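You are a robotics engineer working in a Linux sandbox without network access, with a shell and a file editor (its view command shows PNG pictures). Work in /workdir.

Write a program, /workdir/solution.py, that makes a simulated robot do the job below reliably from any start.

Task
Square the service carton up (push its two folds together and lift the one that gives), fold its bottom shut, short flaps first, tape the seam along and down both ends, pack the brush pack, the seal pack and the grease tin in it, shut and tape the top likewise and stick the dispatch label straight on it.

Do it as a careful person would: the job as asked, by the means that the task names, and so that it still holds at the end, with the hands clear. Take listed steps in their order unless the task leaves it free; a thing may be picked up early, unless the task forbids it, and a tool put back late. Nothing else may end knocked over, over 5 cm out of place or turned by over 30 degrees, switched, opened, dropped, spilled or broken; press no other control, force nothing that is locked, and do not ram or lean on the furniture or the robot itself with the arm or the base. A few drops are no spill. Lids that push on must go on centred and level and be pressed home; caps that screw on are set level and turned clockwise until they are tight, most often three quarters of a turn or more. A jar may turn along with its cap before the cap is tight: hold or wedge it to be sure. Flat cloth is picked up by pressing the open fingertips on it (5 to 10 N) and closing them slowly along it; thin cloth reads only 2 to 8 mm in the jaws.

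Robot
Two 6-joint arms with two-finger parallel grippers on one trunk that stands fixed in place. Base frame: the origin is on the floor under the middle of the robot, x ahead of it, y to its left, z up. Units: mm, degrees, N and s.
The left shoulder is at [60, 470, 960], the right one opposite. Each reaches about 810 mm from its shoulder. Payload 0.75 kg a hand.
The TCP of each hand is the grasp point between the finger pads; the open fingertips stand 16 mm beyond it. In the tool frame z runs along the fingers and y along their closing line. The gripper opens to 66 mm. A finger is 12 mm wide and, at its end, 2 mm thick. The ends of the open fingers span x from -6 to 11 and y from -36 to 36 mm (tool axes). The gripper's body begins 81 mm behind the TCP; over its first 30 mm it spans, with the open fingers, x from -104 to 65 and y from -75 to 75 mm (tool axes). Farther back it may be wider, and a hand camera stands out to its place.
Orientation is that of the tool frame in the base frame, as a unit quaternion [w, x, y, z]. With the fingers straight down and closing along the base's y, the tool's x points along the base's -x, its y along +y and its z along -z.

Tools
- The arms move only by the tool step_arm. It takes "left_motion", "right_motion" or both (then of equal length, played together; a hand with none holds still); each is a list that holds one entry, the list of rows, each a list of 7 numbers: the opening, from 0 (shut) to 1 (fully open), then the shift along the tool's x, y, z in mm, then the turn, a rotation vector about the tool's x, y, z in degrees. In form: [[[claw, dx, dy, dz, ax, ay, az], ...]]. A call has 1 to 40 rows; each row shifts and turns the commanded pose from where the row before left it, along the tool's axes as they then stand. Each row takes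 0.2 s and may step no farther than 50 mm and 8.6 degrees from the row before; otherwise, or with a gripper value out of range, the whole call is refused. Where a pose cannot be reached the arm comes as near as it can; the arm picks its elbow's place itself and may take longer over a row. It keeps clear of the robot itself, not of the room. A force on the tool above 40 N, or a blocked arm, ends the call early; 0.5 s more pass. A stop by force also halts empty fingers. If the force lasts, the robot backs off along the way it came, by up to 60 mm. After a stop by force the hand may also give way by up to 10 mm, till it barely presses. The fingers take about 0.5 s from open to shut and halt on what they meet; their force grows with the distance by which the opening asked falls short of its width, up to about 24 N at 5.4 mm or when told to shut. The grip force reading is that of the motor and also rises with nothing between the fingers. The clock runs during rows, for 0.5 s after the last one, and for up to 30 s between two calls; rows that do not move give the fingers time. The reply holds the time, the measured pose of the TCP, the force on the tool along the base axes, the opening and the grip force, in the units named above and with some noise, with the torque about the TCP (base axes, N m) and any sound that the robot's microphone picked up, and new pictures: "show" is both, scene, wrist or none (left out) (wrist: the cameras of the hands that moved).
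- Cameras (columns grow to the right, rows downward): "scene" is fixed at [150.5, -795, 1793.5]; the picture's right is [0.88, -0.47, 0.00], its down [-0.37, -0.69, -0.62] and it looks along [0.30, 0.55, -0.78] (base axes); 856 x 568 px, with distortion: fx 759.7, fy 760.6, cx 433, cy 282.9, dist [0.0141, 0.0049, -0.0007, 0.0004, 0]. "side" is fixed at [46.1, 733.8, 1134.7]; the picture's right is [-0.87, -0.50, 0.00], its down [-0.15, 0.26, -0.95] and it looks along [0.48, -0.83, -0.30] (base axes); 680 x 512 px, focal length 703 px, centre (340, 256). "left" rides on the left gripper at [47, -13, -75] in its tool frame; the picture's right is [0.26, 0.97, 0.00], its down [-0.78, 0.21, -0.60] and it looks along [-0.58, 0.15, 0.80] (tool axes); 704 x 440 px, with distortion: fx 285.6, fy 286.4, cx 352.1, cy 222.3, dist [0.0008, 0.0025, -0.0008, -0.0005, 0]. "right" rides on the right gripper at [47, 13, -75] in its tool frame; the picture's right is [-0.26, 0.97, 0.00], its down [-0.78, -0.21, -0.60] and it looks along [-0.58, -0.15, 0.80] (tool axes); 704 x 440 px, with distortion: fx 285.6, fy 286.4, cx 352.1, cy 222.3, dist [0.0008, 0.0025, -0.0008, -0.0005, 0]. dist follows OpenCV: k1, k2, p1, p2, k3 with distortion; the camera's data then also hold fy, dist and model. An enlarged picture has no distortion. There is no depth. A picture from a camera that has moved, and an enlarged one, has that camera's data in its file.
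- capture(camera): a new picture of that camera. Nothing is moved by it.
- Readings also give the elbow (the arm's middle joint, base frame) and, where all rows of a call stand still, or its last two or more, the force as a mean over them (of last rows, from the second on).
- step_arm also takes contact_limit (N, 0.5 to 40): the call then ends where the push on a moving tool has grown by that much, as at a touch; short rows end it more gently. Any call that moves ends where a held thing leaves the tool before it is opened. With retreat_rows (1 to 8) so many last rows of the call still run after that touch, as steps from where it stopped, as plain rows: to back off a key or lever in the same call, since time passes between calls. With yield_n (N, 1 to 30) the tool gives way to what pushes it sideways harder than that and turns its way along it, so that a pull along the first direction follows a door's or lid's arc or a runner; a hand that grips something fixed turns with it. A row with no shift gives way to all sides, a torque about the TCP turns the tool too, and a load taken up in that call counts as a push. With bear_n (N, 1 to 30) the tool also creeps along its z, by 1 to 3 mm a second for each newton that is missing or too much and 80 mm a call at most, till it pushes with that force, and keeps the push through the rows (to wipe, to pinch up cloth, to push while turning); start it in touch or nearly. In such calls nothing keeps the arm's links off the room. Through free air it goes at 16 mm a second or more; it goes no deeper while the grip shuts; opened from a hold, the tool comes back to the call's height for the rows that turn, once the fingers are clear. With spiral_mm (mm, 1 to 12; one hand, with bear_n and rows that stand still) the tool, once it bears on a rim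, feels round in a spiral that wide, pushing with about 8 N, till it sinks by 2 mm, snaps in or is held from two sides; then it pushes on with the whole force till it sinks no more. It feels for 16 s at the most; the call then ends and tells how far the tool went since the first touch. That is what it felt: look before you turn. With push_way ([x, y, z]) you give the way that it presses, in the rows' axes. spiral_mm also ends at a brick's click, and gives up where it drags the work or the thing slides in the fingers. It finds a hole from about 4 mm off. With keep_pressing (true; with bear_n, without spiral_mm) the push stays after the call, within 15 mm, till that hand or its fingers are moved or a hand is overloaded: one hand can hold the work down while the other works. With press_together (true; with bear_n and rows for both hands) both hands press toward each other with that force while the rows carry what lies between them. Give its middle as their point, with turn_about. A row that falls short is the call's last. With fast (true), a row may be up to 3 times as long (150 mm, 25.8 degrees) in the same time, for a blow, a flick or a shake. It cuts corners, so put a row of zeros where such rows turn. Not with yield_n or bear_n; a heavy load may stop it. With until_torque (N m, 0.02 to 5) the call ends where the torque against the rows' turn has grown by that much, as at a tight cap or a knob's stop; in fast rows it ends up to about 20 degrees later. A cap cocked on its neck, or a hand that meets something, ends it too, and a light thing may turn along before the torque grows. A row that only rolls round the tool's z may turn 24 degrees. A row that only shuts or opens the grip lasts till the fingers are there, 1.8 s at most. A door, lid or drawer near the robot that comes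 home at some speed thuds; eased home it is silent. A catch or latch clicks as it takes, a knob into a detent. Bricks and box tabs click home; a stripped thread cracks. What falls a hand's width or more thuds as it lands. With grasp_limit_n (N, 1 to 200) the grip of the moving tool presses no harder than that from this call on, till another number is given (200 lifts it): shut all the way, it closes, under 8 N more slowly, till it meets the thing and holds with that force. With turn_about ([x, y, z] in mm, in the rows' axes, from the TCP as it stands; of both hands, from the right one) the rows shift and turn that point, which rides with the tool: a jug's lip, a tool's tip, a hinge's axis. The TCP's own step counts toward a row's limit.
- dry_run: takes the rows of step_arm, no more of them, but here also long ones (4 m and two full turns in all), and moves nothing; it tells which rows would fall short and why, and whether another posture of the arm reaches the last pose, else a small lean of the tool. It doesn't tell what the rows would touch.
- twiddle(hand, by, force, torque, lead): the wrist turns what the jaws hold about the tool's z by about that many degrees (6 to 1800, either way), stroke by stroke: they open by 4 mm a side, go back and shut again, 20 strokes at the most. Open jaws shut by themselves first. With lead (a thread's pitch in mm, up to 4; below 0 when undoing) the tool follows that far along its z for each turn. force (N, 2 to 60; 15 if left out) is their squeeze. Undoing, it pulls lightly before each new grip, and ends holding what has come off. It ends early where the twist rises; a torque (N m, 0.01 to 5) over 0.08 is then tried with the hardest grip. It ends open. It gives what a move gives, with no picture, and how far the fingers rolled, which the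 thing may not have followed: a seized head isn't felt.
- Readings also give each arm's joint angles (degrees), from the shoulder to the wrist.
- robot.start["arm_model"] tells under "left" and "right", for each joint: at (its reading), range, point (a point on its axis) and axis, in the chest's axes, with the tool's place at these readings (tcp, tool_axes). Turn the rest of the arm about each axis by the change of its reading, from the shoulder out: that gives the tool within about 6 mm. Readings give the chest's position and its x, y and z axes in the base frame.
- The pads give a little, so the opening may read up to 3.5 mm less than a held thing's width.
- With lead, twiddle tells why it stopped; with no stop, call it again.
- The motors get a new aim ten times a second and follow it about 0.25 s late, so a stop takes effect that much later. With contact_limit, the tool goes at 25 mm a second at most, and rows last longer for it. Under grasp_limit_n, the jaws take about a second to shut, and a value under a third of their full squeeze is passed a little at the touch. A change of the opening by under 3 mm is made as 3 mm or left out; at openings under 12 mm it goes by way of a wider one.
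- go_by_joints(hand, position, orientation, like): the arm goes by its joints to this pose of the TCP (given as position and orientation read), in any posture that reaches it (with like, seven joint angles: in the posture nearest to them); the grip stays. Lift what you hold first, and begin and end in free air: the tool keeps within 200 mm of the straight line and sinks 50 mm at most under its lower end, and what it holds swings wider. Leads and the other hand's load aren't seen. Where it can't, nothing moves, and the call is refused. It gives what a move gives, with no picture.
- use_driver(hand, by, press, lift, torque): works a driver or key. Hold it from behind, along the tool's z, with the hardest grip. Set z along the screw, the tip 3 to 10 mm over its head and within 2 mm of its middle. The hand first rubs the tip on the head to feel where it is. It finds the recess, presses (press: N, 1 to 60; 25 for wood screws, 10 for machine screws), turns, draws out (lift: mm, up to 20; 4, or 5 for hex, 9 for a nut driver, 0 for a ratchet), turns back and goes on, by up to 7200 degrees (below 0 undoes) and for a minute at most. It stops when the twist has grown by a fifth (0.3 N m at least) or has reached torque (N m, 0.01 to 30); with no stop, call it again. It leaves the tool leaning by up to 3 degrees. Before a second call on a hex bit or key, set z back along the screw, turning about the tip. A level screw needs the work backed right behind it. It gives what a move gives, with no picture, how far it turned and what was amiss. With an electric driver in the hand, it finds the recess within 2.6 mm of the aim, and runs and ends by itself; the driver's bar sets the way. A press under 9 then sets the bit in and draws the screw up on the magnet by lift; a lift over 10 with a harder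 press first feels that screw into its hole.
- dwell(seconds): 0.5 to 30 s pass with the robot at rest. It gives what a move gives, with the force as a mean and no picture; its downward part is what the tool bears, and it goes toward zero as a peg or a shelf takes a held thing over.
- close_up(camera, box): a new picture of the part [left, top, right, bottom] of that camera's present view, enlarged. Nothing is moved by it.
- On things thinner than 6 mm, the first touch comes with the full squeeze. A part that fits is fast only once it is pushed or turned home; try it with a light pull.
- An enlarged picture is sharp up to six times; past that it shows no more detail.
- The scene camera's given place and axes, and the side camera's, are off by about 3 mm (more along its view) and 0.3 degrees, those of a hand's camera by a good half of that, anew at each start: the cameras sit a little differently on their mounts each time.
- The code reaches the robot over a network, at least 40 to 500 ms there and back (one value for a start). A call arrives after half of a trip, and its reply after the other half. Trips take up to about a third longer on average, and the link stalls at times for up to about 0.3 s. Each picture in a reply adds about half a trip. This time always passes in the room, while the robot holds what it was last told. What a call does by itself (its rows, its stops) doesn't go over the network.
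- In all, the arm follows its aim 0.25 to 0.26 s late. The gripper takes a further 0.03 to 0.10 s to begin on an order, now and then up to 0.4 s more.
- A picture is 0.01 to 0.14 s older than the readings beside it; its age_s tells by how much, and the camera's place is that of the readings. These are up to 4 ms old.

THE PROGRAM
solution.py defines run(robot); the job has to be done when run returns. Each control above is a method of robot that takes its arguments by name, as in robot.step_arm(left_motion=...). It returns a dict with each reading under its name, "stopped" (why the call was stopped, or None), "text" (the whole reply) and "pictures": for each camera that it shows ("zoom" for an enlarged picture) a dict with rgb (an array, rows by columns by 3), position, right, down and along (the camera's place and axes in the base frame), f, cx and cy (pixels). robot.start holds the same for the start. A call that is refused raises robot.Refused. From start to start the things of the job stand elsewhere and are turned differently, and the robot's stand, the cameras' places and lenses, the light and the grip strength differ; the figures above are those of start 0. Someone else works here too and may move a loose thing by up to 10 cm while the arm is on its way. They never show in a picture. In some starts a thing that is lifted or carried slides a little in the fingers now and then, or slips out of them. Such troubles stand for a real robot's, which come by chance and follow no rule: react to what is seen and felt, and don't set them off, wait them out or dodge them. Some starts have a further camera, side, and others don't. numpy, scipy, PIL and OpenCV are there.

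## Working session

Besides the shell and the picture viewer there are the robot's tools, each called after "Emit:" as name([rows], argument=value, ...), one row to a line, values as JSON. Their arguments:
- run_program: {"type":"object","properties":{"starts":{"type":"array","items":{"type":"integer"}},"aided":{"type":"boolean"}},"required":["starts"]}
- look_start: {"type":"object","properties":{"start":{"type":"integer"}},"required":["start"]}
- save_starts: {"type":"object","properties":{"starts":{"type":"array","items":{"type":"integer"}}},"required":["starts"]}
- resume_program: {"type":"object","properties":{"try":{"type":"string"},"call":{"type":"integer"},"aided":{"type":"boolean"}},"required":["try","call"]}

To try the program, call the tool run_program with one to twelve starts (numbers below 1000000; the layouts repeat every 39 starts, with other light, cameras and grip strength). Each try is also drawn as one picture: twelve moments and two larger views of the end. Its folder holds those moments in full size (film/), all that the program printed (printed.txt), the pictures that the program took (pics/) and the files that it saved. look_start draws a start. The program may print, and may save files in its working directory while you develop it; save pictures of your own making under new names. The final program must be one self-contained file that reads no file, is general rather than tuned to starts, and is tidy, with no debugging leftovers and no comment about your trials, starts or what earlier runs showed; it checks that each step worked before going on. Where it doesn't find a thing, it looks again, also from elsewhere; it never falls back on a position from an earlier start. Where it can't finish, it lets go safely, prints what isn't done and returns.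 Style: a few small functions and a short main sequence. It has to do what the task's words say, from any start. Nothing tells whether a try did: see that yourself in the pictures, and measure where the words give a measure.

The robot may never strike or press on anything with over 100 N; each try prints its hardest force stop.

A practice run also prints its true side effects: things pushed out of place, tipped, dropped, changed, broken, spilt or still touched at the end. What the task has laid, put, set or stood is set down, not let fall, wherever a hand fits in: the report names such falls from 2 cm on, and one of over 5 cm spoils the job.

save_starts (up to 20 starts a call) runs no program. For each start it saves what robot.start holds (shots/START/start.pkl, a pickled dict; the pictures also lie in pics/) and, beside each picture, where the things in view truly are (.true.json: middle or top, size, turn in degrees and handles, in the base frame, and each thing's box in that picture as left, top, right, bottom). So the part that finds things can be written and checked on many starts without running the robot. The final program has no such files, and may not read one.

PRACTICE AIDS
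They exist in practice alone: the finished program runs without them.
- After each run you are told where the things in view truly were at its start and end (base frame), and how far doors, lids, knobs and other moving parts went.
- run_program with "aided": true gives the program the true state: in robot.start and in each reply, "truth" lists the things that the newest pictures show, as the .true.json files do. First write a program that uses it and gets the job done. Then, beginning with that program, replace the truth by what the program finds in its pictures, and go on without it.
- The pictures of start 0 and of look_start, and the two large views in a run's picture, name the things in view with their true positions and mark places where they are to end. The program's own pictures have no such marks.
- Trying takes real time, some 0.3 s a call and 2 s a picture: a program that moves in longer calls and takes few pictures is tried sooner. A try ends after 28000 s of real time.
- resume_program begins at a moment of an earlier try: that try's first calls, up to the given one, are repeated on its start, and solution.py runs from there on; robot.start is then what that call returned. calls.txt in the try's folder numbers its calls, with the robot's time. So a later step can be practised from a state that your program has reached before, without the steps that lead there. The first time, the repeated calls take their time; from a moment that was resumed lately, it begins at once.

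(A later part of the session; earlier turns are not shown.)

```bash
cd /workdir; cat src/a_kin.py src/d_rig.py
```

```text
"""Erect, tape, pack, close and label the service carton."""
import itertools

import cv2
import numpy as np
from scipy.optimize import least_squares
from scipy.spatial.transform import Rotation

X, Y, Z = np.eye(3)
TABLE = 740.0


class Failed(Exception):
    """A step did not work and cannot be put right."""


# ---------------------------------------------------------------- geometry

def V(*a):
    return np.array(a, float)


def norm(v):
    return float(np.linalg.norm(v))


def unit(v):
    return v / norm(v)


def rot(v):
    return Rotation.from_rotvec(v, degrees=True).as_matrix()


def rotvec(R):
    return Rotation.from_matrix(R).as_rotvec(degrees=True)


def cs(a):
    return np.cos(np.radians(a)), np.sin(np.radians(a))


def az(a):
    return V(*cs(a), 0)


def bearing(v):
    return np.degrees(np.arctan2(v[1], v[0]))


def wrap(a, period=360):
    return (a + period / 2) % period - period / 2


def aim(a, tilt):
    """Direction that leans from straight down toward the bearing a."""
    c, s = cs(tilt)
    return s * az(a) - c * Z


def tool(z, x=None, y=None):
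    """Tool axes with the fingers along z, and x or y as near as possible to what is given."""
    z = unit(z)
    x = unit(np.cross(y, z) if x is None else x - z * (z @ x))
    return np.stack([x, np.cross(z, x), z], 1)


def tip(p, R, y=0):
    """Hand pose that puts the fingertip (y mm off the middle) at p."""
    return p - R @ V(2, y, 16), R


# ---------------------------------------------------------------- arm kinematics

SHOULDER = {"left": V(60, 470, 960), "right": V(60, -470, 960)}
LOW, HIGH = V(-175, -104, 2, -175, -105, -175), V(175, 70, 178, 175, 126, 175)
STIFFNESS = V(150, 250, 300, 79, 70, 10.4)      # N m / rad
FRICTION = V(.25, .85, .5, .25, .3, .25)        # degrees by which a moving joint trails
LINKS = [0 * X, V(60, 0, 300), 300 * X, 0 * X, 200 * X, 0 * X]


def chain(side, q):
    """Joint axes, joint points, and the pose of the TCP."""
    s = 1 if side == "right" else -1
    own = np.array([s * Z, Y, Y, s * X, Y, s * X])
    p, R, axes, points = SHOULDER[side], np.eye(3), [], []
    for a, turn, link in zip(own, rot(own * (q - V(0, 0, 90, 0, 0, 0))[:, None]), LINKS):
        axes.append(R @ a)
        points.append(p)
        R = R @ turn
        p = p + R @ link
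    return np.array(axes), np.array(points), p, np.stack([-R[:, 2], R[:, 1], R[:, 0]], 1)


def fk(side, q):
    return chain(side, q)[2:]


def ik(side, p, R, flip=False):
    """Joint angles for a pose; flip picks the wrist posture that is bent upward."""
    w = p - 200 * R[:, 2] - SHOULDER[side]
    bend = np.arccos(np.clip((w @ w - 305.9 ** 2 - 300 ** 2) / (2 * 305.9 * 300), -1, 1))
    lean = np.arctan2(norm(w[:2]), w[2]) - np.arctan2(300 * np.sin(bend), 305.9 + 300 * np.cos(bend))
    shoulder, elbow = np.degrees(lean) - 11.31, np.degrees(bend) + 11.31
    M = (rot(Z * bearing(w)) @ rot(Y * (shoulder + elbow - 90))).T @ np.stack([R[:, 2], R[:, 1], -R[:, 0]], 1)
    roll, pitch, twist = np.degrees([np.arctan2(M[1, 0], -M[2, 0]), np.arccos(np.clip(M[0, 0], -1, 1)),
                                     np.arctan2(M[0, 1], M[0, 2])])
    if flip:
        roll, pitch, twist = wrap(roll + 180), -pitch, wrap(twist + 180)
    s = 1 if side == "right" else -1
    return V(s * bearing(w), shoulder, elbow, s * roll, pitch, s * twist)


def ik_near(side, p, R, q0):
    both = [q0 + wrap(ik(side, p, R, flip) - q0) for flip in (False, True)]
    return min(both, key=lambda q: np.abs(q - q0).sum())


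def slack(q):
    """Degrees left to the nearest joint limit or to the stretched elbow."""
    return min((q - LOW).min(), (HIGH - q).min(), q[2] - 22)


def shifted(side, q, error, p, R):
    """Where a frame on the hand truly is; error holds the joints' offsets (6) and the shoulder's (3)."""
    (p0, R0), (p1, R1) = fk(side, q), fk(side, q + error[:6])
    M = R1 @ R0.T
    return p1 + error[6:] + M @ (p - p0), M @ R


# ---------------------------------------------------------------- the robot

OTHER = {"left": "right", "right": "left"}
DOWN = tool(-Z, x=-X)
PARK = V(-75, -25, 125, 0, 80, 0)


class Arm:
    """What is known of one arm. Poses are true ones: its errors are taken out on the way to the robot."""

    def __init__(self, side):
        self.side, self.error, self.opening = side, np.zeros(9), 66
        self.lag, self.push = np.zeros(6), np.zeros(3)

    def read(self, reply):
        w, *xyz = reply[self.side + "_orientation"]
        self.reading = ik_near(self.side, V(*reply[self.side + "_position"]), Rotation.from_quat([*xyz, w]).as_matrix(),
                               np.delete(reply[self.side + "_joint angles"], 2))
        self.width = reply[self.side + "_width"]
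        self.p, self.R = self.place(self.reading + self.error[:6])

    def place(self, q):
        p, R = fk(self.side, q)
        return p + self.error[6:], R

    def solve(self, p, R, flip=False):
        return ik(self.side, p - self.error[6:], R, flip)

    def reaches(self, p, R, flip=False, margin=4):
        wrist = (p - 200 * R[:, 2] - SHOULDER[self.side])[:2]
        return slack(self.solve(p, R, flip)) > margin and norm(wrist) > 200

    def anchor(self):
        """Take the place where the arm has got to as the one it was sent to."""
        self.q = self.reading + self.error[:6]
        self.sent = self.command()

    def command(self):
        """Pose to ask for, so that the soft, rubbing joints reach q and press with the push."""
        axes, points, p, _ = chain(self.side, self.q)
        give = np.degrees(np.cross(axes, p - points) @ self.push / 1000 / STIFFNESS)
        return fk(self.side, self.q - self.error[:6] + self.lag + give)

    def row(self, p, R, push):
        q = ik_near(self.side, p - self.error[6:], R, self.q)
        if slack(q) < -6 or np.abs(q - self.q).max() > 40:
            raise Failed(f"the {self.side} arm cannot reach {p.round()}")
        self.lag = np.clip(self.lag + (q - self.q) * FRICTION / .12, -FRICTION, FRICTION)
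        self.q, self.push = q, push
        (p0, R0), (p1, R1) = self.sent, self.command()
        shift, turn = R0.T @ (p1 - p0), rotvec(R0.T @ R1)
        shift, turn = shift * min(1, 49.5 / (norm(shift) + 1e-9)), turn * min(1, 8.5 / (norm(turn) + 1e-9))
        self.sent = p0 + R0 @ shift, R0 @ rot(turn)
        return [float(v) for v in (self.opening / 66, *shift, *turn)]


class Rig:
    """The two arms and their cameras."""

    def __init__(self, robot):
        self.robot, self.heard = robot, ""
        self.errors = {"left": np.zeros(15), "right": np.zeros(15), "scene": np.zeros(6)}
        self.arms = {side: Arm(side) for side in SHOULDER}
        self.left, self.right = self.arms["left"], self.arms["right"]
        self.scene = View("scene", robot.capture(camera="scene")["pictures"]["scene"])
        self.reply = robot.start
        self.set_errors(self.errors)

    def set_errors(self, errors):
        self.errors = errors
        self.scene.correct(errors)
        for side, arm in self.arms.items():
            arm.error = errors[side][6:]
            arm.read(self.reply)
            arm.anchor()

    def call(self, name, **arguments):
        self.reply = getattr(self.robot, name)(**arguments)
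        self.heard += "".join(line for line in self.reply["text"].splitlines() if "heard" in line)
        for arm in self.arms.values():
            arm.read(self.reply)
        return self.reply["stopped"] or ("out of reach" if "out of reach" in self.reply["text"] else None)

    def move(self, speed=150, turn=40, touching=False, left=None, right=None, **options):
        """Go through goals (p, R, push in N, opening in mm; the last two may be left out), both hands in step.

        Tells why it stopped early, if it did."""
        paths = {arm: path if isinstance(path, list) else [path]
                 for arm, path in ((self.left, left), (self.right, right)) if path is not None}
        rows = {arm: [] for arm in paths}
        for arm in paths:
            if not touching and not arm.push.any():
                arm.anchor()
        for goals in zip(*paths.values()):
            legs = []
            for arm, (p, R, *rest) in zip(paths, goals):
                p0, R0 = arm.place(arm.q)
                push, arm.opening = rest + [0 * Z, arm.opening][len(rest):]
                legs.append((arm, p0, p - p0, R0, rotvec(R0.T @ R), arm.push, push - arm.push))
            n = int(max(max(norm(dp) / min(speed / 5, 28), norm(dr) / min(turn / 5, 6), norm(df) / 4)
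                        for _, _, dp, _, dr, _, df in legs)) + 1
            for k in np.arange(1, n + 1) / n:
                for arm, p0, dp, R0, dr, f0, df in legs:
                    rows[arm].append(arm.row(p0 + k * dp, R0 @ rot(k * dr), f0 + k * df))
        for i in range(0, len(rows[arm]), 40):
            stopped = self.call("step_arm", **{a.side + "_motion": [r[i:i + 40]] for a, r in rows.items()}, **options)
            if stopped:
                for arm in paths:
                    arm.lag, arm.push = np.zeros(6), np.zeros(3)
                    arm.anchor()
                return stopped

    def go(self, *arguments, **options):
        """A move that has to run to its end."""
        stopped = self.move(*arguments, **options)
        if stopped:
            raise Failed(f"a move was stopped: {stopped}")

    def grip(self, arm, width, force=200):
        arm.opening = width
        self.call("step_arm", **{arm.side + "_motion": [[[width / 66, 0, 0, 0, 0, 0, 0]] * 5]}, grasp_limit_n=force)

    def follow(self, arm, joints, speed=250):
        """Go through joint angles; where the wrist passes its straight posture, it has to hop by its joints."""
        bent = [q for q in joints if abs(q[4]) > 7 or q is joints[-1]]
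        before = [q for q in bent if q[4] * arm.q[4] > 0]
        if before:
            self.go(speed, **{arm.side: [arm.place(q) for q in before]})
        if len(before) < len(bent):
            q = bent[len(before)] - arm.error[:6]
            p, R = fk(arm.side, q)
            self.call("go_by_joints", hand=arm.side, position=p.tolist(), like=np.insert(q, 2, 0).tolist(),
                      orientation=np.roll(Rotation.from_matrix(R).as_quat(), 1).tolist())
            arm.lag = np.zeros(6)
            self.go(speed, **{arm.side: [arm.place(q) for q in bent[len(before):]]})

    def swing(self, arm, p, R, flip=False, speed=250):
        """Go to a pose by the shortest way of the joints, with the hand held up on the way."""
        q0, q1 = arm.reading + arm.error[:6], arm.solve(p, R, flip)
        joints = []
        for k in np.linspace(0, 1, int(np.abs(q1 - q0).max() / 3) + 2)[1:]:
            q = q0 + k * (q1 - q0)
            while arm.place(q)[0][2] < arm.p[2] + k * (p[2] - arm.p[2]) - 1:
                q[1] -= .2
            joints.append(q)
        self.follow(arm, joints, speed)

    def park(self, *arms):
        for arm in arms:
            self.swing(arm, *arm.place(PARK))

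    def rise(self, arm, height=1040):
        """Take the hand straight up, and then toward its shoulder as far as it must for that."""
        p = V(*arm.p[:2], max(arm.p[2], height))
        while arm.solve(p, arm.R)[2] < 30:
            p = p + 5 * unit((SHOULDER[arm.side] - p + 200 * arm.R[:, 2]) * V(1, 1, 0))
        self.go(**{arm.side: [(arm.p + (p - arm.p) * V(.2, .2, .5), arm.R), (p, arm.R)]})

    def view(self, arm):
        """A picture from the hand's camera."""
        self.call("dwell", seconds=.5)
        picture = self.robot.capture(camera=arm.side)["pictures"][arm.side]
        return View(arm.side, picture, arm.reading).correct(self.errors)

    def overview(self, centre=None, size=500):
        """A picture from the fixed camera, enlarged about a point if one is given."""
        if centre is None:
            return View("scene", self.robot.capture(camera="scene")["pictures"]["scene"]).correct(self.errors)
        frame = V(*self.scene.rgb.shape[1::-1])
        half = frame * min(.5, size * self.scene.K[0, 0] / norm(centre - self.scene.p) / frame[1] / 2)
        middle = np.clip(self.scene.project(centre), half, frame - half)
        box = [int(v) for v in (*(middle - half), *(middle + half))]
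        return View("scene", self.robot.close_up(camera="scene", box=box)["pictures"]["zoom"]).correct(self.errors)


def eye(place, target, roll=0):
    """Hand pose that has its camera at that place, with the target in view beyond the fingers."""
    R = tool(target - place, x=-X) @ rot(Z * roll) @ rot(Y * 25)
    return place - R @ V(47, 0, -75), R
```

```bash
cd /workdir; cat src/b_cam.py src/c_fit.py src/e_things.py
```

```text
# ---------------------------------------------------------------- cameras

class View:
    """A picture with its camera; q holds the joint readings if it rides on a hand."""

    def __init__(self, name, pic, q=None):
        self.name, self.q, self.rgb = name, q, np.ascontiguousarray(pic["rgb"])
        self.K = np.array([[pic["f"], 0, pic["cx"]], [0, pic.get("fy", pic["f"]), pic["cy"]], [0, 0, 1]])
        self.dist = V(*pic.get("dist", [0] * 5))
        self.given = V(*pic["position"]), np.stack([pic["right"], pic["down"], pic["along"]], 1)
        self.p, self.R = self.given
        self.log = np.log(cv2.GaussianBlur(np.float32(self.rgb), (0, 0), .7) + 12)

    def correct(self, errors):
        """errors[name]: turn (3) and shift (3) of the camera on its mount, then the arm's errors."""
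        (p, R), e = self.given, errors[self.name]
        p, R = p + R @ e[3:6], R @ rot(e[:3])
        self.p, self.R = (p, R) if self.q is None else shifted(self.name, self.q, e[6:], p, R)
        self.wood = errors.get(self.name + " wood")
        return self

    def project(self, P):
        d = (P - self.p) @ self.R
        z = np.maximum(d[..., 2], 1)
        x, y = np.clip(d[..., 0] / z, -3, 3), np.clip(d[..., 1] / z, -3, 3)
        k1, k2, p1, p2, k3 = self.dist
        r = np.minimum(x * x + y * y, 2.5)
        s = 1 + r * (k1 + r * (k2 + r * k3))
        x, y = x * s + 2 * p1 * x * y + p2 * (r + 2 * x * x), y * s + p1 * (r + 2 * y * y) + 2 * p2 * x * y
        return np.stack([x * self.K[0, 0] + self.K[0, 2], y * self.K[1, 1] + self.K[1, 2]], -1)

    def rays(self, uv):
        """Directions of pixels in the camera's own axes."""
        n = cv2.undistortPoints(np.float64(uv).reshape(-1, 1, 2), self.K, self.dist).reshape(-1, 2)
        return np.c_[n, np.ones(len(n))]

    def on_plane(self, uv, z):
        d = self.rays(uv) @ self.R.T
        return self.p + d * (z - self.p[2]) / d[:, 2:]


def match_features(views):
    """Rows (view i, view j, ray in i, ray in j) of points that two views share."""
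    sift, found, rows = cv2.SIFT_create(1200, contrastThreshold=.02), [], []
    for v in views:
        grey = cv2.cvtColor(v.rgb, cv2.COLOR_RGB2GRAY)
        lit = cv2.blur(grey, (9, 9)) > .33 * np.percentile(grey, 85)
        points, d = sift.detectAndCompute(grey, lit.astype(np.uint8))
        found.append((v.rays([k.pt for k in points]), np.sqrt(d / d.sum(1, keepdims=True))))
    for i, j in itertools.combinations(range(len(views)), 2):
        pairs = cv2.BFMatcher().knnMatch(found[i][1], found[j][1], 2)
        m = np.array([(a.queryIdx, a.trainIdx) for a, b in pairs if a.distance < .72 * b.distance])
        if len(m) < 15 or norm(views[i].p - views[j].p) < 40:
            continue
        a, b = found[i][0][m[:, 0]], found[j][0][m[:, 1]]
        good = cv2.findEssentialMat(a[:, :2], b[:, :2], np.eye(3), cv2.RANSAC, .999, .003)[1]
        good = np.flatnonzero(good) if good is not None else []
        if len(good) >= 15:
            rows += [(i, j, *a[k], *b[k]) for k in good[::len(good) // 30 + 1]]
    return np.array(rows)


def calibrate(views):
    """Joint offsets and camera mount errors that make the rays to shared points meet."""
    m = match_features(views)
    if len(m) < 300:
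        raise Failed("the cameras see too little to calibrate the arms")
    i, j = m[:, :2].T.astype(int)
    hand = [.12] * 3 + [1.2] * 3 + [1, .7, .7, 2.5, 2.5, 2.5] + [5, 2, 2]
    spread = V(*hand, *hand, *[.25] * 3, 2.5, 2.5, 5)

    def errors(x):
        return dict(zip(("left", "right", "scene"), np.split(x * spread, [15, 30])))

    def residual(x, scale):
        e = errors(x)
        p, R = map(np.array, zip(*[(v.correct(e).p, v.R) for v in views]))
        a, b = np.einsum("nij,nj->ni", R[i], m[:, 2:5]), np.einsum("nij,nj->ni", R[j], m[:, 5:])
        na, nb = np.cross(p[i] - p[j], a), np.cross(p[i] - p[j], b)
        r = 286 * (na * b).sum(1) / np.sqrt((na * na + nb * nb).sum(1)) / scale
        return np.r_[np.sign(r) * np.sqrt(np.log1p(r * r)) * .7, x]

    x = np.zeros(len(spread))
    for scale in (8, 2, .6):
        x = least_squares(residual, x, args=(scale,), max_nfev=15).x
    return errors(x)


# ---------------------------------------------------------------- fitting shapes to pictures

def colours(view, P):
    """Log colour that the view shows at the points P; nan outside the picture."""
    uv = np.float32(view.project(P)).reshape(-1, P.shape[-2], 2)
    found = [cv2.remap(view.log, part[..., 0], part[..., 1], cv2.INTER_LINEAR, borderValue=[np.nan] * 3)
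             for part in np.array_split(uv, len(uv) // 30000 + 1)]
    return np.concatenate(found).reshape(P.shape)


def hidden(eye, P, faces):
    """Which of the points lie behind one of the parallelograms."""
    o, a, b = faces[:, 0], faces[:, 1] - faces[:, 0], faces[:, 3] - faces[:, 0]
    n = np.cross(a, b)
    d = eye - P
    far = np.linalg.norm(d, axis=1)[:, None]
    t = ((o * n).sum(1) - P @ n.T) / (d @ n.T + 1e-9)
    hit = P[:, None] + t[..., None] * d[:, None] - o
    nn = (n * n).sum(1)
    i, j = (np.cross(hit, b) * n).sum(2) / nn, (np.cross(a, hit) * n).sum(2) / nn
    return ((t * far > 6) & (t < 1) & (np.minimum(i, j) > .01) & (np.maximum(i, j) < .99)).any(1)


def fit_edges(views, model, x, spread, reach=36):
    """Parameters near x that lay the model's edges on edges in the views, and the share of them that is seen.

    model(x) gives its edges (n, 2, 3) and the faces (m, 4, 3) that may hide them."""
    x0, x, spread, rng = V(*x), V(*x), V(*spread), np.random.default_rng(0)
    ends = model(x)[0]
    cuts = [np.arange(4, norm(b - a) - 3, 8) / norm(b - a) for a, b in ends]
    which, part = np.repeat(np.arange(len(ends)), list(map(len, cuts))), np.concatenate(cuts)[:, None]

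    def points(x):
        e = model(x)[0][which]
        return e[:, 0] * (1 - part) + e[:, 1] * part

    for width, blurs in ((1, (5, 4, 3, 3, 2, 2, 1.5, 1.5)), (.25, (1.5, 1.2, 1, 1, .7, .7))):
        P, (ends, faces) = points(x), model(x)
        along = ends[which, 1] - ends[which, 0]
        along /= np.linalg.norm(along, axis=1)[:, None]
        moves = np.array([(points(x + d * .1) - P) * 10 for d in np.diag(spread)])
        profiles, gains = [], []
        for v in views:
            across = np.cross(along, P - v.p)
            across /= np.linalg.norm(across, axis=1)[:, None]
            grid = (P[:, None, None] + along[:, None, None] * V(-4, -2, 0, 2, 4)[:, None, None]
                    + across[:, None, None] * np.arange(-reach - 1, reach + 2)[:, None])
            c = colours(v, grid).mean(1)
            step = c[:, 2:] - c[:, :-2]
            grey = step.mean(2, keepdims=True)
            g = (grey[..., 0] ** 2 + 4 * ((step - grey) ** 2).sum(2)) / .08 ** 2
            seen = ~hidden(v.p, P, faces) & np.isfinite(g[:, reach]) & ((P - v.p) @ v.R[:, 2] > 30)
            profiles.append(np.nan_to_num(g / (1 + g))[seen])
            gains.append((moves * across).sum(2)[:, seen])
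        profiles, gains = np.float32(np.concatenate(profiles)), np.float32(np.concatenate(gains, 1))
        if len(profiles) < 20:
            return x, 0.0
        profiles -= cv2.blur(profiles, (15, 1)) * .7
        mean, cov, rows = 0 * x, np.eye(len(x)) * width ** 2, np.arange(len(profiles))
        for blur in blurs:
            soft = cv2.GaussianBlur(profiles, (0, 1), blur, borderType=cv2.BORDER_CONSTANT) * max(1, blur) ** .5
            tries = rng.multivariate_normal(mean, cov, 1200)
            at = np.clip(np.float32(tries) @ gains + reach + .5, 0, 2 * reach).astype(int)
            score = soft[rows, at].sum(1) - .5 * ((tries + (x - x0) / spread) ** 2).sum(1)
            best = tries[np.argsort(score)[-40:]]
            mean, cov = best.mean(0), np.cov(best.T) * 1.5 + np.eye(len(x)) * 1e-4
        x = x + mean * spread
    at = np.clip(mean @ gains + reach + .5, 0, 2 * reach).astype(int)
    return x, float((cv2.dilate(profiles, np.ones((1, 3)))[rows, at] > .15).mean())


def sheet(o, a, b):
    """Corners of the parallelogram that a and b span from o."""
    return np.array([o, o + a, o + a + b, o + b])


def outlined(faces):
    faces = np.array(faces)
    return np.stack([faces, np.roll(faces, -1, 1)], 2).reshape(-1, 2, 3), faces


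# ---------------------------------------------------------------- finding the things

def top_view(views, z, likeness, centre, half):
    """How like the wanted colour each point of a level square is (4 mm a pixel), and the points."""
    steps = np.arange(-half, half, 4.)
    P = V(*centre[:2], z) + steps[:, None, None] * X + steps[:, None] * Y
    seen = []
    for v in views:
        c = colours(v, P) - v.wood
        usable = (c.max(2) > -.95) & ((P - v.p) @ v.R[:, 2] > 30)
        seen.append(np.where(usable, likeness(c[..., 0] - c[..., 1], c[..., 1] - c[..., 2], c.max(2)), np.nan))
    count = np.isfinite(seen).sum(0)
    return np.float32(np.nansum(seen, 0) / (count + .3)), P


def ramp(value, low, high):
    return np.clip((value - low) / (high - low), 0, 1)


def oblong(length, width, x=0, y=0):
    return V(x, y, 0) + sheet(V(-length, -width, 0) / 2, length * X, width * Y)


def ring(radius, x=0, y=0):
    return V(x, y, 0) + radius * np.array([az(a) for a in np.linspace(0, 360, int(radius * .6), False)])


def level(polygon, z):
    return np.stack([polygon, np.roll(polygon, -1, 0)], 1) + z * Z


def solid(polygon, low, high):
    sides = [sheet(a, b - a, (high - low) * Z) for a, b in level(polygon, low)]
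    return np.array(sides + [polygon + high * Z])


def placed(points, pose):
    """Points of a thing, with the thing at (x, y, bearing) on the table."""
    return points @ rot(Z * pose[2]).T + V(pose[0], pose[1], TABLE)


class Kind:
    """How a thing looks from above: patches of its colour at a height, its edges, and the room that it takes."""

    def __init__(self, name, likeness, height, patches, period, blocks, edges=None):
        self.name, self.likeness, self.height, self.patches = name, likeness, height, patches
        self.period, self.blocks = period, blocks
        self.faces = np.concatenate([solid(oblong(*b[:4]), 0, b[4]) for b in blocks]) if edges is None else np.zeros((0, 4, 3))
        self.edges = outlined(self.faces)[0] if edges is None else np.concatenate(edges)

    def model(self, pose):
        return placed(self.edges, pose), placed(self.faces, pose)

    def find(self, views, low, high):
        """The thing's (x, y, bearing) if it shows with its middle between two corners, else None."""
        low, high = V(*low), V(*high)
        like, P = top_view(views, TABLE + self.height, self.likeness, (low + high) / 2, max(high - low) / 2 + 240)
        allowed = ((P[..., :2] > low) & (P[..., :2] < high)).all(2)
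        r, best = int(np.abs(np.concatenate(self.patches)).max() * 1.42 / 4) + 6, (0,)
        for angle in np.arange(-self.period / 2, self.period / 2, 4):
            inside = np.zeros((2 * r + 1, 2 * r + 1), np.float32)
            for patch in self.patches:
                cv2.fillPoly(inside, [np.int32(placed(patch, (0, 0, angle))[:, 1::-1] * 4 + 16 * r)], 1, shift=4)
            around = cv2.dilate(inside, np.ones((9, 9))) - inside
            score = cv2.filter2D(like, -1, inside / inside.sum() - around / around.sum(), borderType=cv2.BORDER_CONSTANT) * allowed
            best = max(best, (score.max(), *P.reshape(-1, 3)[score.argmax(), :2], angle))
        self.score = best[0]
        if best[0] < .25:
            return None
        pose, self.share = fit_edges(views, self.model, best[1:], (4, 4, 3), reach=16)
        return pose


def red(warm, yellow, bright):
    return ramp(warm, .3, .6)


def green(warm, yellow, bright):
    return ramp(-warm, .25, .5)


def lemon(warm, yellow, bright):
    return ramp(yellow, .25, .5) * ramp(-warm, -.2, -.1)


def brown(warm, yellow, bright):
    return ramp(warm + .3 * yellow, .04, .1) * ramp(-warm, -.3, -.2) * ramp(-yellow, -.35, -.25)


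def white(warm, yellow, bright):
    return ramp(-yellow, .12, .25) * ramp(bright, .2, .45) * ramp(-warm, -.1, 0)


def pale(warm, yellow, bright):
    return ramp(-yellow, .12, .22) * ramp(bright, -.5, -.3) * ramp(-warm, -.1, 0)


BRUSH = Kind("brush pack", red, 27, [oblong(80, 45)], 180, [(80, 45, 0, 0, 30)])
SEAL = Kind("seal pack", green, 24, [oblong(70, 52)], 180, [(70, 52, 0, 0, 26)])
TIN = Kind("grease tin", lemon, 30, [ring(25)], 1, [(46, 46, 0, 0, 34)], [level(ring(25), 34)])
LABEL = Kind("dispatch label", white, 75, [oblong(114, 76)], 180, [(118, 120, 26, 0, 75), (114, 76, 0, 0, 75)],
             [level(oblong(114, 76), 75)])
GUN = Kind("tape gun", red, 48, [oblong(130, 24, -88, -17.5), ring(37, 35.5, 7.5)], 360,
           [(130, 24, -88, -17.5, 46), (104, 104, 35.5, 7.5, 58), (80, 60, 114, -33, 56)],
           [level(ring(55, 35.5, 7.5), 53), level(ring(38, 35.5, 7.5), 53), level(oblong(130, 22, -88, -17.5), 42)])
FLAT = Kind("flat carton", brown, 9, [oblong(370, 250)], 180, [(370, 252, 0, 0, 12)],
            [level(oblong(370, 250), 9), level(oblong(370, 98), 9)[::2]])
LEAFLET = Kind("leaflet", pale, 2, [oblong(90, 420)], 90, [(160, 420, 35, 0, 20), (130, 420, 50, 0, 265)],
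               [level(oblong(90, 420), 2)[3:]])
PACKS = SEAL, BRUSH, TIN


def wood_tone(views):
    """Colour of the bare table top in these views, all of one camera."""
    P = V(320, -700, TABLE) + np.arange(0, 380, 6)[:, None, None] * X + np.arange(0, 1030, 6)[:, None] * Y
    c = np.concatenate([colours(v, P).reshape(-1, 3) for v in views])
    c = c[c[:, 0] - c[:, 2] > .25]
    return np.median(c[c[:, 1] > np.median(c[:, 1])], 0)


def table_edge(views):
    """x of the table's near edge."""
    like, P = top_view(views, TABLE, lambda warm, yellow, bright: ramp(warm + yellow, -.3, -.15), (380, -60), 220)
    return P[np.argmax(np.median(like, 1) > .5), 0, 0]
```

```bash
cd /workdir; cat src/f_survey.py src/g_carton.py src/h_square.py src/i_close.py; cat dev/dbg.py dev/s1.py mk.sh l.sh m.sh
```

```text
LOOKS = {   # camera place, point of the table that it looks at, roll
    "left": [((330, 330, 1110), (480, 260), 0), ((370, 200, 1100), (440, 100), 70), ((260, 120, 1040), (720, -100), 80),
             ((350, 60, 1090), (560, -120), 0), ((300, 20, 1120), (380, -80), -60), ((400, 130, 1060), (680, -60), -80),
             ((250, 230, 1090), (640, 20), -30), ((330, 200, 1030), (560, 60), 20)],
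    "right": [((330, -560, 1110), (500, -560), 0), ((400, -420, 1100), (460, -400), -70),
              ((260, -330, 1040), (720, -150), -80), ((380, -150, 1090), (560, -50), 0), ((300, -80, 1120), (380, -50), 60),
              ((400, -260, 1060), (680, -100), 80), ((250, -400, 1090), (640, -200), 30), ((330, -220, 1030), (560, -120), -20)]}


def look_around(rig):
    """Pictures of the whole table from both hands, which also serve to calibrate the arms."""
    rig.park(rig.left, rig.right)
    views = [rig.overview()]
    for side, arm in rig.arms.items():
        for place, target, roll in LOOKS[side]:
            rig.swing(arm, *eye(V(*place), V(*target, TABLE), roll))
            views.append(rig.view(arm))
        rig.park(arm)
    errors = calibrate(views)
    for name in list(errors):
        errors[name + " wood"] = wood_tone([v.correct(errors) for v in views if v.name == name])
    rig.set_errors(errors)
    return [v.correct(rig.errors) for v in views]


def hand_points(p, R, width=0):
    """Points on the outside of a hand: fingers, rail, the two cameras and the motor."""
    w = width / 2
    parts = [((-6, 10), (w + 2,), (-16,)), ((-14, 16), (w + 16,), (15,)), ((-24, 25), (w + 30,), (50,)),
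             ((-28, 25), (0, 40, 75), (65, 95)), ((-104, -65), (22,), (90, 130)), ((65,), (30,), (65, 90)),
             ((-25, 25), (25,), (150, 200))]
    points = [(x, s * y, -b) for part in parts for x, y, b in itertools.product(*part) for s in (1, -1)]
    return p + np.array(points) @ R.T


def distance(points, pose, blocks):
    """Least distance from the points to the blocks (length, width, x, y, height) of a thing at that pose."""
    own, b = (points - V(*pose[:2], TABLE)) @ rot(Z * pose[2]), np.array(blocks, float)
    out = np.dstack([np.abs(own[:, None, :2] - b[:, 2:4]) - b[:, :2] / 2, own[:, None, 2] - b[:, 4]])
    return (np.linalg.norm(np.maximum(out, 0), axis=2) + np.minimum(out.max(2), 0)).min()


class Bench:
    """Where the things lie on the table."""

    def __init__(self, views):
        self.edge, self.at = table_edge(views), {}
        regions = {GUN: ((250, -900), (750, -330)), LEAFLET: ((570, -450), (900, 0)), FLAT: ((220, -550), (750, 0))}
        for kind in (GUN, LEAFLET, FLAT, LABEL, *PACKS):
            self.at[kind] = kind.find(views, *regions.get(kind, ((200, -300), (750, 500))))
            if self.at[kind] is None:
                raise Failed(f"the {kind.name} is not to be seen")

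    def gap(self, points, kinds=(GUN, LEAFLET, LABEL)):
        """Least distance from the points to these things and to the robot's own slab."""
        return min([distance(points, (0, 0, 0), [(360, 1300, 0, 0, 93)])]
                   + [distance(points, self.at[k], k.blocks) for k in kinds if k in self.at])

    def in_the_way(self, points, margin):
        return [k for k in PACKS if k in self.at and distance(points, self.at[k], k.blocks) < margin]


def patch(pose, length, width, z=5):
    """Points that cover an oblong on the table."""
    grid = itertools.product(np.linspace(-.5, .5, int(length / 25) + 2), np.linspace(-.5, .5, int(width / 25) + 2))
    return placed(np.array([(length * i, width * j, z) for i, j in grid]), pose)


# ---------------------------------------------------------------- the carton

ON_FLAPS, ON_BOTTOM = 177, 105      # height of the upper creases, with the lower flaps open or shut
FLAPS = "near", "left", "far", "right"


def carton_faces(shear, upper, lower):
    """Walls and flaps about the carton's middle: x along the seam, z along the tube. Flaps at None are left out."""
    side = az(shear) * 75
    corners = [110 * X + side, 110 * X - side, -110 * X - side, -110 * X + side]
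    faces = []
    for i, a in enumerate(corners):
        along, half = corners[(i + 1) % 4] - a, 51 if i % 2 else 47
        faces.append(sheet(a - half * Z, along, 2 * half * Z))
        for up, angle in ((Z, upper[i]), (-Z, lower[i])):
            if angle is not None:
                c, s = cs(angle)
                slit = unit(along) * (2 if i % 2 else 4)
                faces.append(sheet(a + half * up + slit, along - 2 * slit, 75 * (c * up + s * np.cross(unit(along), Z))))
    return np.array(faces)


class Box:
    """The upright carton. u runs along its seam toward the robot, l across it to the left, z up from the creases."""

    def __init__(self, pose, height, shear=90, flaps=(0, 0, 0, 0)):
        self.pose, self.height, self.shear, self.flaps = V(*pose), height, shear, dict(zip(FLAPS, flaps))
        self.u, self.heading = az(pose[2]), pose[2]
        self.l = np.cross(self.u, Z)

    def at(self, u=0, l=0, z=0):
        return V(*self.pose[:2], TABLE + self.height + z) + u * self.u + l * self.l

    def crease(self, flap):
        """Middle of a flap's crease, and the level direction in which the flap shuts."""
        side = rot(Z * self.shear) @ self.u
        return {"near": (self.at(108.5, 0, -4), np.cross(side, -Z)), "far": (self.at(-108.5, 0, -4), np.cross(side, Z)),
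                "left": (self.at() - 73.5 * side, -self.l), "right": (self.at() + 73.5 * side, self.l)}[flap]

    def model(self, x):
        """x: place, heading, shear and the four flaps' angles."""
        covered = min(self.flaps["left"], self.flaps["right"]) > 60
        upper = [None if covered and i % 2 == 0 else a for i, a in enumerate(x[4:])]
        faces = carton_faces(x[3], upper, [0 if self.height == ON_FLAPS else None] * 4)
        return outlined(placed(faces + (self.height - 51) * Z, x))

    def state(self):
        return V(*self.pose, self.shear, *self.flaps.values())


def lying(x):
    """Edges and faces of the open tube on its long wall; x: middle of that wall, its bearing, the walls' angle."""
    c, s = cs(x[3])
    faces = carton_faces(x[3], [0] * 4, [0] * 4) @ np.array([X, Z, -Y]) + V(75 * c, 0, 75 * s + 2)
    return outlined(placed(faces, x))


def search(views, model, guess, spread, good=.55):
    """Fit a model near the guess; if little of it is seen there, try all round."""
    best = fit_edges(views, model, guess, spread)
    for radius, count in ((45, 6), (95, 12)):
        if best[1] < good:
            shifts = [np.pad(radius * az(a)[:2], (0, len(guess) - 2)) for a in np.linspace(0, 360, count, False)]
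            best = max([best] + [fit_edges(views, model, guess + s, spread) for s in shifts], key=lambda fit: fit[1])
    return best


def views_of(rig, point, size, arms, wider=0):
    """Pictures of a place from the fixed camera and from these hands, which stay raised beside it."""
    views = []
    for arm in arms:
        out = unit((SHOULDER[arm.side] - point) * V(1, 1, 0))
        for back in range(130 + wider, 500, 20):
            pose = eye(V(*(point + back * out)[:2], max(1090, point[2] + 270)), point, -wider * np.sign(out[1]))
            if arm.reaches(*pose, margin=8):
                break
        rig.swing(arm, *pose)
        views.append(rig.view(arm))
    return views


def glance(rig, point, size=420, arms=()):
    """Pictures of a place from the fixed camera, and from these hands where they stand."""
    return [rig.overview(point, size)] + [rig.view(arm) for arm in arms]


# ---------------------------------------------------------------- squaring up

class Folds:
    """Poses of the two shut hands at the folds of the flat carton; s runs from the left fold to the right one."""

    def __init__(self, pose, offset, tilt, lean, camera, right_tilt):
        self.u = az(wrap(pose[2] + 90, 180) - 90)
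        self.n = np.cross(Z, self.u)
        self.fold = V(*pose[:2], TABLE) - 185 * self.u
        self.origin = self.fold + offset * self.n
        self.how = offset, tilt, lean, camera, right_tilt
        self.tilt, self.lean, self.camera, self.right_tilt = tilt, lean, camera, right_tilt

    def left(self, s, z, more=0):
        R = rot(self.n * -(self.tilt + more)) @ rot(self.u * self.lean) @ tool(-Z, x=self.camera * self.n)
        return tip(self.origin + s * self.u + (z + 6 * cs(self.lean)[1]) * Z, R)

    def right(self, s, z, tilt=None, y=0):
        R = rot(self.n * (self.right_tilt if tilt is None else tilt)) @ tool(-Z, x=-self.n)
        return tip(self.origin + s * self.u + z * Z, R, y)

    def corner(self, angle, ds, dz, tilt, y=0):
        """The right hand at the fold that rises, with the short walls at that angle."""
        c, s = cs(angle)
        return self.right(220 + 150 * c + 3 * s + ds, 150 * s + dz, tilt, y)


def squaring_plan(rig, bench, flat, site):
    """Where to slide the flat carton, how to take it there, and which packs have to go first."""
    ways = list(itertools.product((-25, 0, 28), (33, 40), (0, 15, 30), (-1, 1), (33, 22)))
    ways.sort(key=lambda w: w[2] + w[1] - w[4])
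    steps = np.arange(-200, 121, 20)
    best, taken = (np.inf,), set(bench.in_the_way(patch(site, 280, 220), 15))
    for shift in sorted(itertools.product(steps, steps, [0]), key=norm):
        pose, cost = flat + shift, norm(shift) + 60 * any(shift)
        swept = np.concatenate([patch(flat + k * V(*shift), 370, 250) for k in np.linspace(0, 1, 5)[1:]])
        if cost > best[0] or pose[0] < bench.edge + 90 or any(shift) and bench.gap(swept) < 12:
            continue
        for how in ways:
            folds = Folds(pose, *how)
            left, right = folds.left(-14, 0, 5), folds.right(384, 5)
            total = cost + 2 * (how[2] + how[1] - how[4])
            if total > best[0] or not (rig.left.reaches(*folds.left(15, 0)) and rig.right.reaches(*right)):
                continue
            hands = np.r_[hand_points(*left), hand_points(*right)]
            if bench.gap(hands) < 8 or min(left[0][0], right[0][0]) < bench.edge + 25 or hands[:, 2].min() < TABLE - 3:
                continue
            packs = set(bench.in_the_way(hands, 10) + (bench.in_the_way(swept, 10) if any(shift) else []))
            total += 80 * len(packs - taken)
            if total < best[0] and rig.right.reaches(*folds.corner(130, -26, 0, 33, 17), margin=0):
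                best = total, pose, how, packs | taken
    if len(best) == 1:
        raise Failed("there is no room to square the carton up")
    return best[1:]


# ---------------------------------------------------------------- poses at the upright carton

ROLLER, GRIP = V(141.5, -50.5, 0), V(-40, -17.5, -5)       # in the tape gun's own axes


def gun_pose(box, s, z, lean, push=0 * Z):
    """Hand pose that has the gun's roller over the seam at s, z, with the handle leant toward the robot."""
    G = rot(box.l * -lean) @ np.stack([-Z, -box.u, -box.l], 1)
    return box.at(s, 0, z) + G @ (GRIP - ROLLER), G @ rot(Y * -40) @ DOWN, push


def pressing(box, u, l, z, turn, tilt=45):
    """Pose of the left hand with its fingertips on the carton's top, coming from the near left."""
    return tip(box.at(u, l, z), tool(aim(box.heading - 180 + turn, tilt), x=-Z))


def squeeze_pose(box, sign, middle, M, roll, away=0):
    """Pose of the left (+1) or right (-1) hand on a long wall of the carton, which is turned by M about its middle."""
    up = rot(box.l * -roll) @ Z
    R = tool(-sign * box.l - up, x=sign * box.l - up)
    return tip(middle + M @ (sign * (75 + away) * box.l), M @ R)


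# ---- development harness
import pickle, os, traceback, time
np.set_printoptions(precision=1, suppress=True, linewidth=200)
class D:
    f=None; n=0; truth={}; seen={}; views=[]; rig=None; quiet=False
def log(*a):
    if D.f is None: D.f=open('log.txt','a')
    print(*a,file=D.f,flush=True)
def note(r):
    D.truth={t['name'].replace('service carton ','').replace('service ',''):t for t in r.get('truth',[])}; D.seen.update(D.truth)
class Spy:
    def __init__(s,r): s.r=r; s.start=r.start; s.Refused=r.Refused; note(r.start)
    def __getattr__(s,name):
        def f(**k):
            r=getattr(s.r,name)(**k); D.n+=1; note(r); return r
        return f
def cstate():
    T=D.truth; o=''
    if 'carton' in T: o+=f"c{T['carton']['centre']} y{T['carton']['yaw']} t{T['carton']['tilt']} "
    g=lambda k:f"{T[k]['now']:.0f}".replace('-0','0') if k in T else '.'
    return o.replace('.0','')+'W'+(g('left wall') if 'left wall' in T else g('right wall'))+''.join(' '+e[0].upper()+','.join(g(f'{w} {e} flap') for w in('left','right','front','back')) for e in('bottom','top'))
def where():
    return '/'.join(f'{f.name}:{f.lineno}' for f in traceback.extract_stack()[:-2] if f.name not in('go','move','follow','swing','park','run','_move','<module>','main','f','<lambda>','dev') and 'solution' in f.filename)[-40:]
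_m=Rig.move
def _move(s,*a,**k):
    h0=len(s.heard); r=_m(s,*a,**k); o=f"#{D.n} {where()}"
    for h in SHOULDER:
        if k.get(h) is not None:
            g=k[h][-1] if isinstance(k[h],list) else k[h]; A=s.arms[h]
            o+=f" {h[0].upper()}{A.p.round().astype(int)} e{(A.p-g[0]).round().astype(int)} F{V(*s.reply[h+'_wrist_force']).round().astype(int)} w{A.width:.0f}"
    c=cstate(); c,D.c=('' if c==getattr(D,'c','') else c),c
    if not D.quiet or r: log(o,'STOP '+str(r)[:90] if r else '',s.heard[h0:][:60],c)
    return r
Rig.move=_move
def keep(v,tag=''):
    D.views.append(dict(n=D.n,tag=tag or where(),name=v.name,q=v.q,K=v.K,dist=v.dist,given=v.given,p=v.p,R=v.R,jpg=cv2.imencode('.jpg',v.rgb[...,::-1],[cv2.IMWRITE_JPEG_QUALITY,95])[1],truth=dict(D.truth),seen=dict(D.seen))); return v
_v,_o=Rig.view,Rig.overview
Rig.view=lambda s,*a,**k:keep(_v(s,*a,**k))
Rig.overview=lambda s,*a,**k:keep(_o(s,*a,**k))
def snap(name,P,size=400):
    for cam in('scene','side'):
        if not hasattr(D,cam): setattr(D,cam,View(cam,D.rig.robot.capture(camera=cam)['pictures'][cam]))
        c=getattr(D,cam); fr=V(*c.rgb.shape[1::-1]); half=fr*min(.5,size*c.K[0,0]/norm(P-c.p)/fr[1]/2); m=np.clip(c.project(P),half,fr-half)
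        r=D.rig.robot.close_up(camera=cam,box=[int(v) for v in(*(m-half),*(m+half))]); cv2.imwrite(f'{name}_{cam[1]}.png',r['pictures']['zoom']['rgb'][...,::-1])
    log('   snap',name,cstate())
def run(robot):
    robot=Spy(robot)
    try: dev(robot)
    except Exception as e: log('EXC',traceback.format_exc()[-700:] if not isinstance(e,Failed) else repr(e)); print('EXC',repr(e)[:150])
    finally: pickle.dump((D.views,D.seen,D.rig and D.rig.errors),open('views.pkl','wb'))
def dev(robot):
    D.quiet=True; D.rig=rig=Rig(robot); views=look_around(rig); log(rig.errors,rig.reply['time_s'])
    v=rig.overview(V(450,-150,750),500)
#!/bin/bash
# mk.sh a b..: src/*.py + dev/dbg.py + dev/a.py ... -> solution.py
cd /workdir; cat src/[a-y]_*.py dev/dbg.py $(for f in "$@"; do echo dev/$f.py; done) > solution.py; python3 -m py_compile solution.py
#!/bin/bash
# l.sh [n from last] [cols] [tail lines]
cd /workdir; d=${RUN:-$(ls -d runs/* | tail -${1:-1} | head -1)}; echo $d
sed 's/stopped in row/row/; s/the force on the tool//; s/  */ /g; s/\[ /[/g' $d/log.txt | tail -${3:-100} | cut -c1-${2:-170}
#!/bin/bash
# m.sh cols width names...  (montage from last run)
cd /workdir; d=${RUN:-$(ls -d runs/* | tail -1)}; c=$1; w=$2; shift 2; cd $d
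python3 -c "
import sys; sys.path.insert(0,'/workdir/dev')
from vis import *
fs=[f for a in sys.argv[1:] for f in sorted(glob.glob(a+'.png'))]
ims=[]
for f in fs:
    i=cv2.imread(f); i=cv2.resize(i,($w,int(i.shape[0]*$w/i.shape[1])),interpolation=cv2.INTER_AREA); i=(255*(i/255.)**.75).astype(np.uint8); cv2.putText(i,f[:-4],(4,14),0,.5,(0,255,0)); ims.append(i)
montage(ims,$c,$w)" "$@"
```

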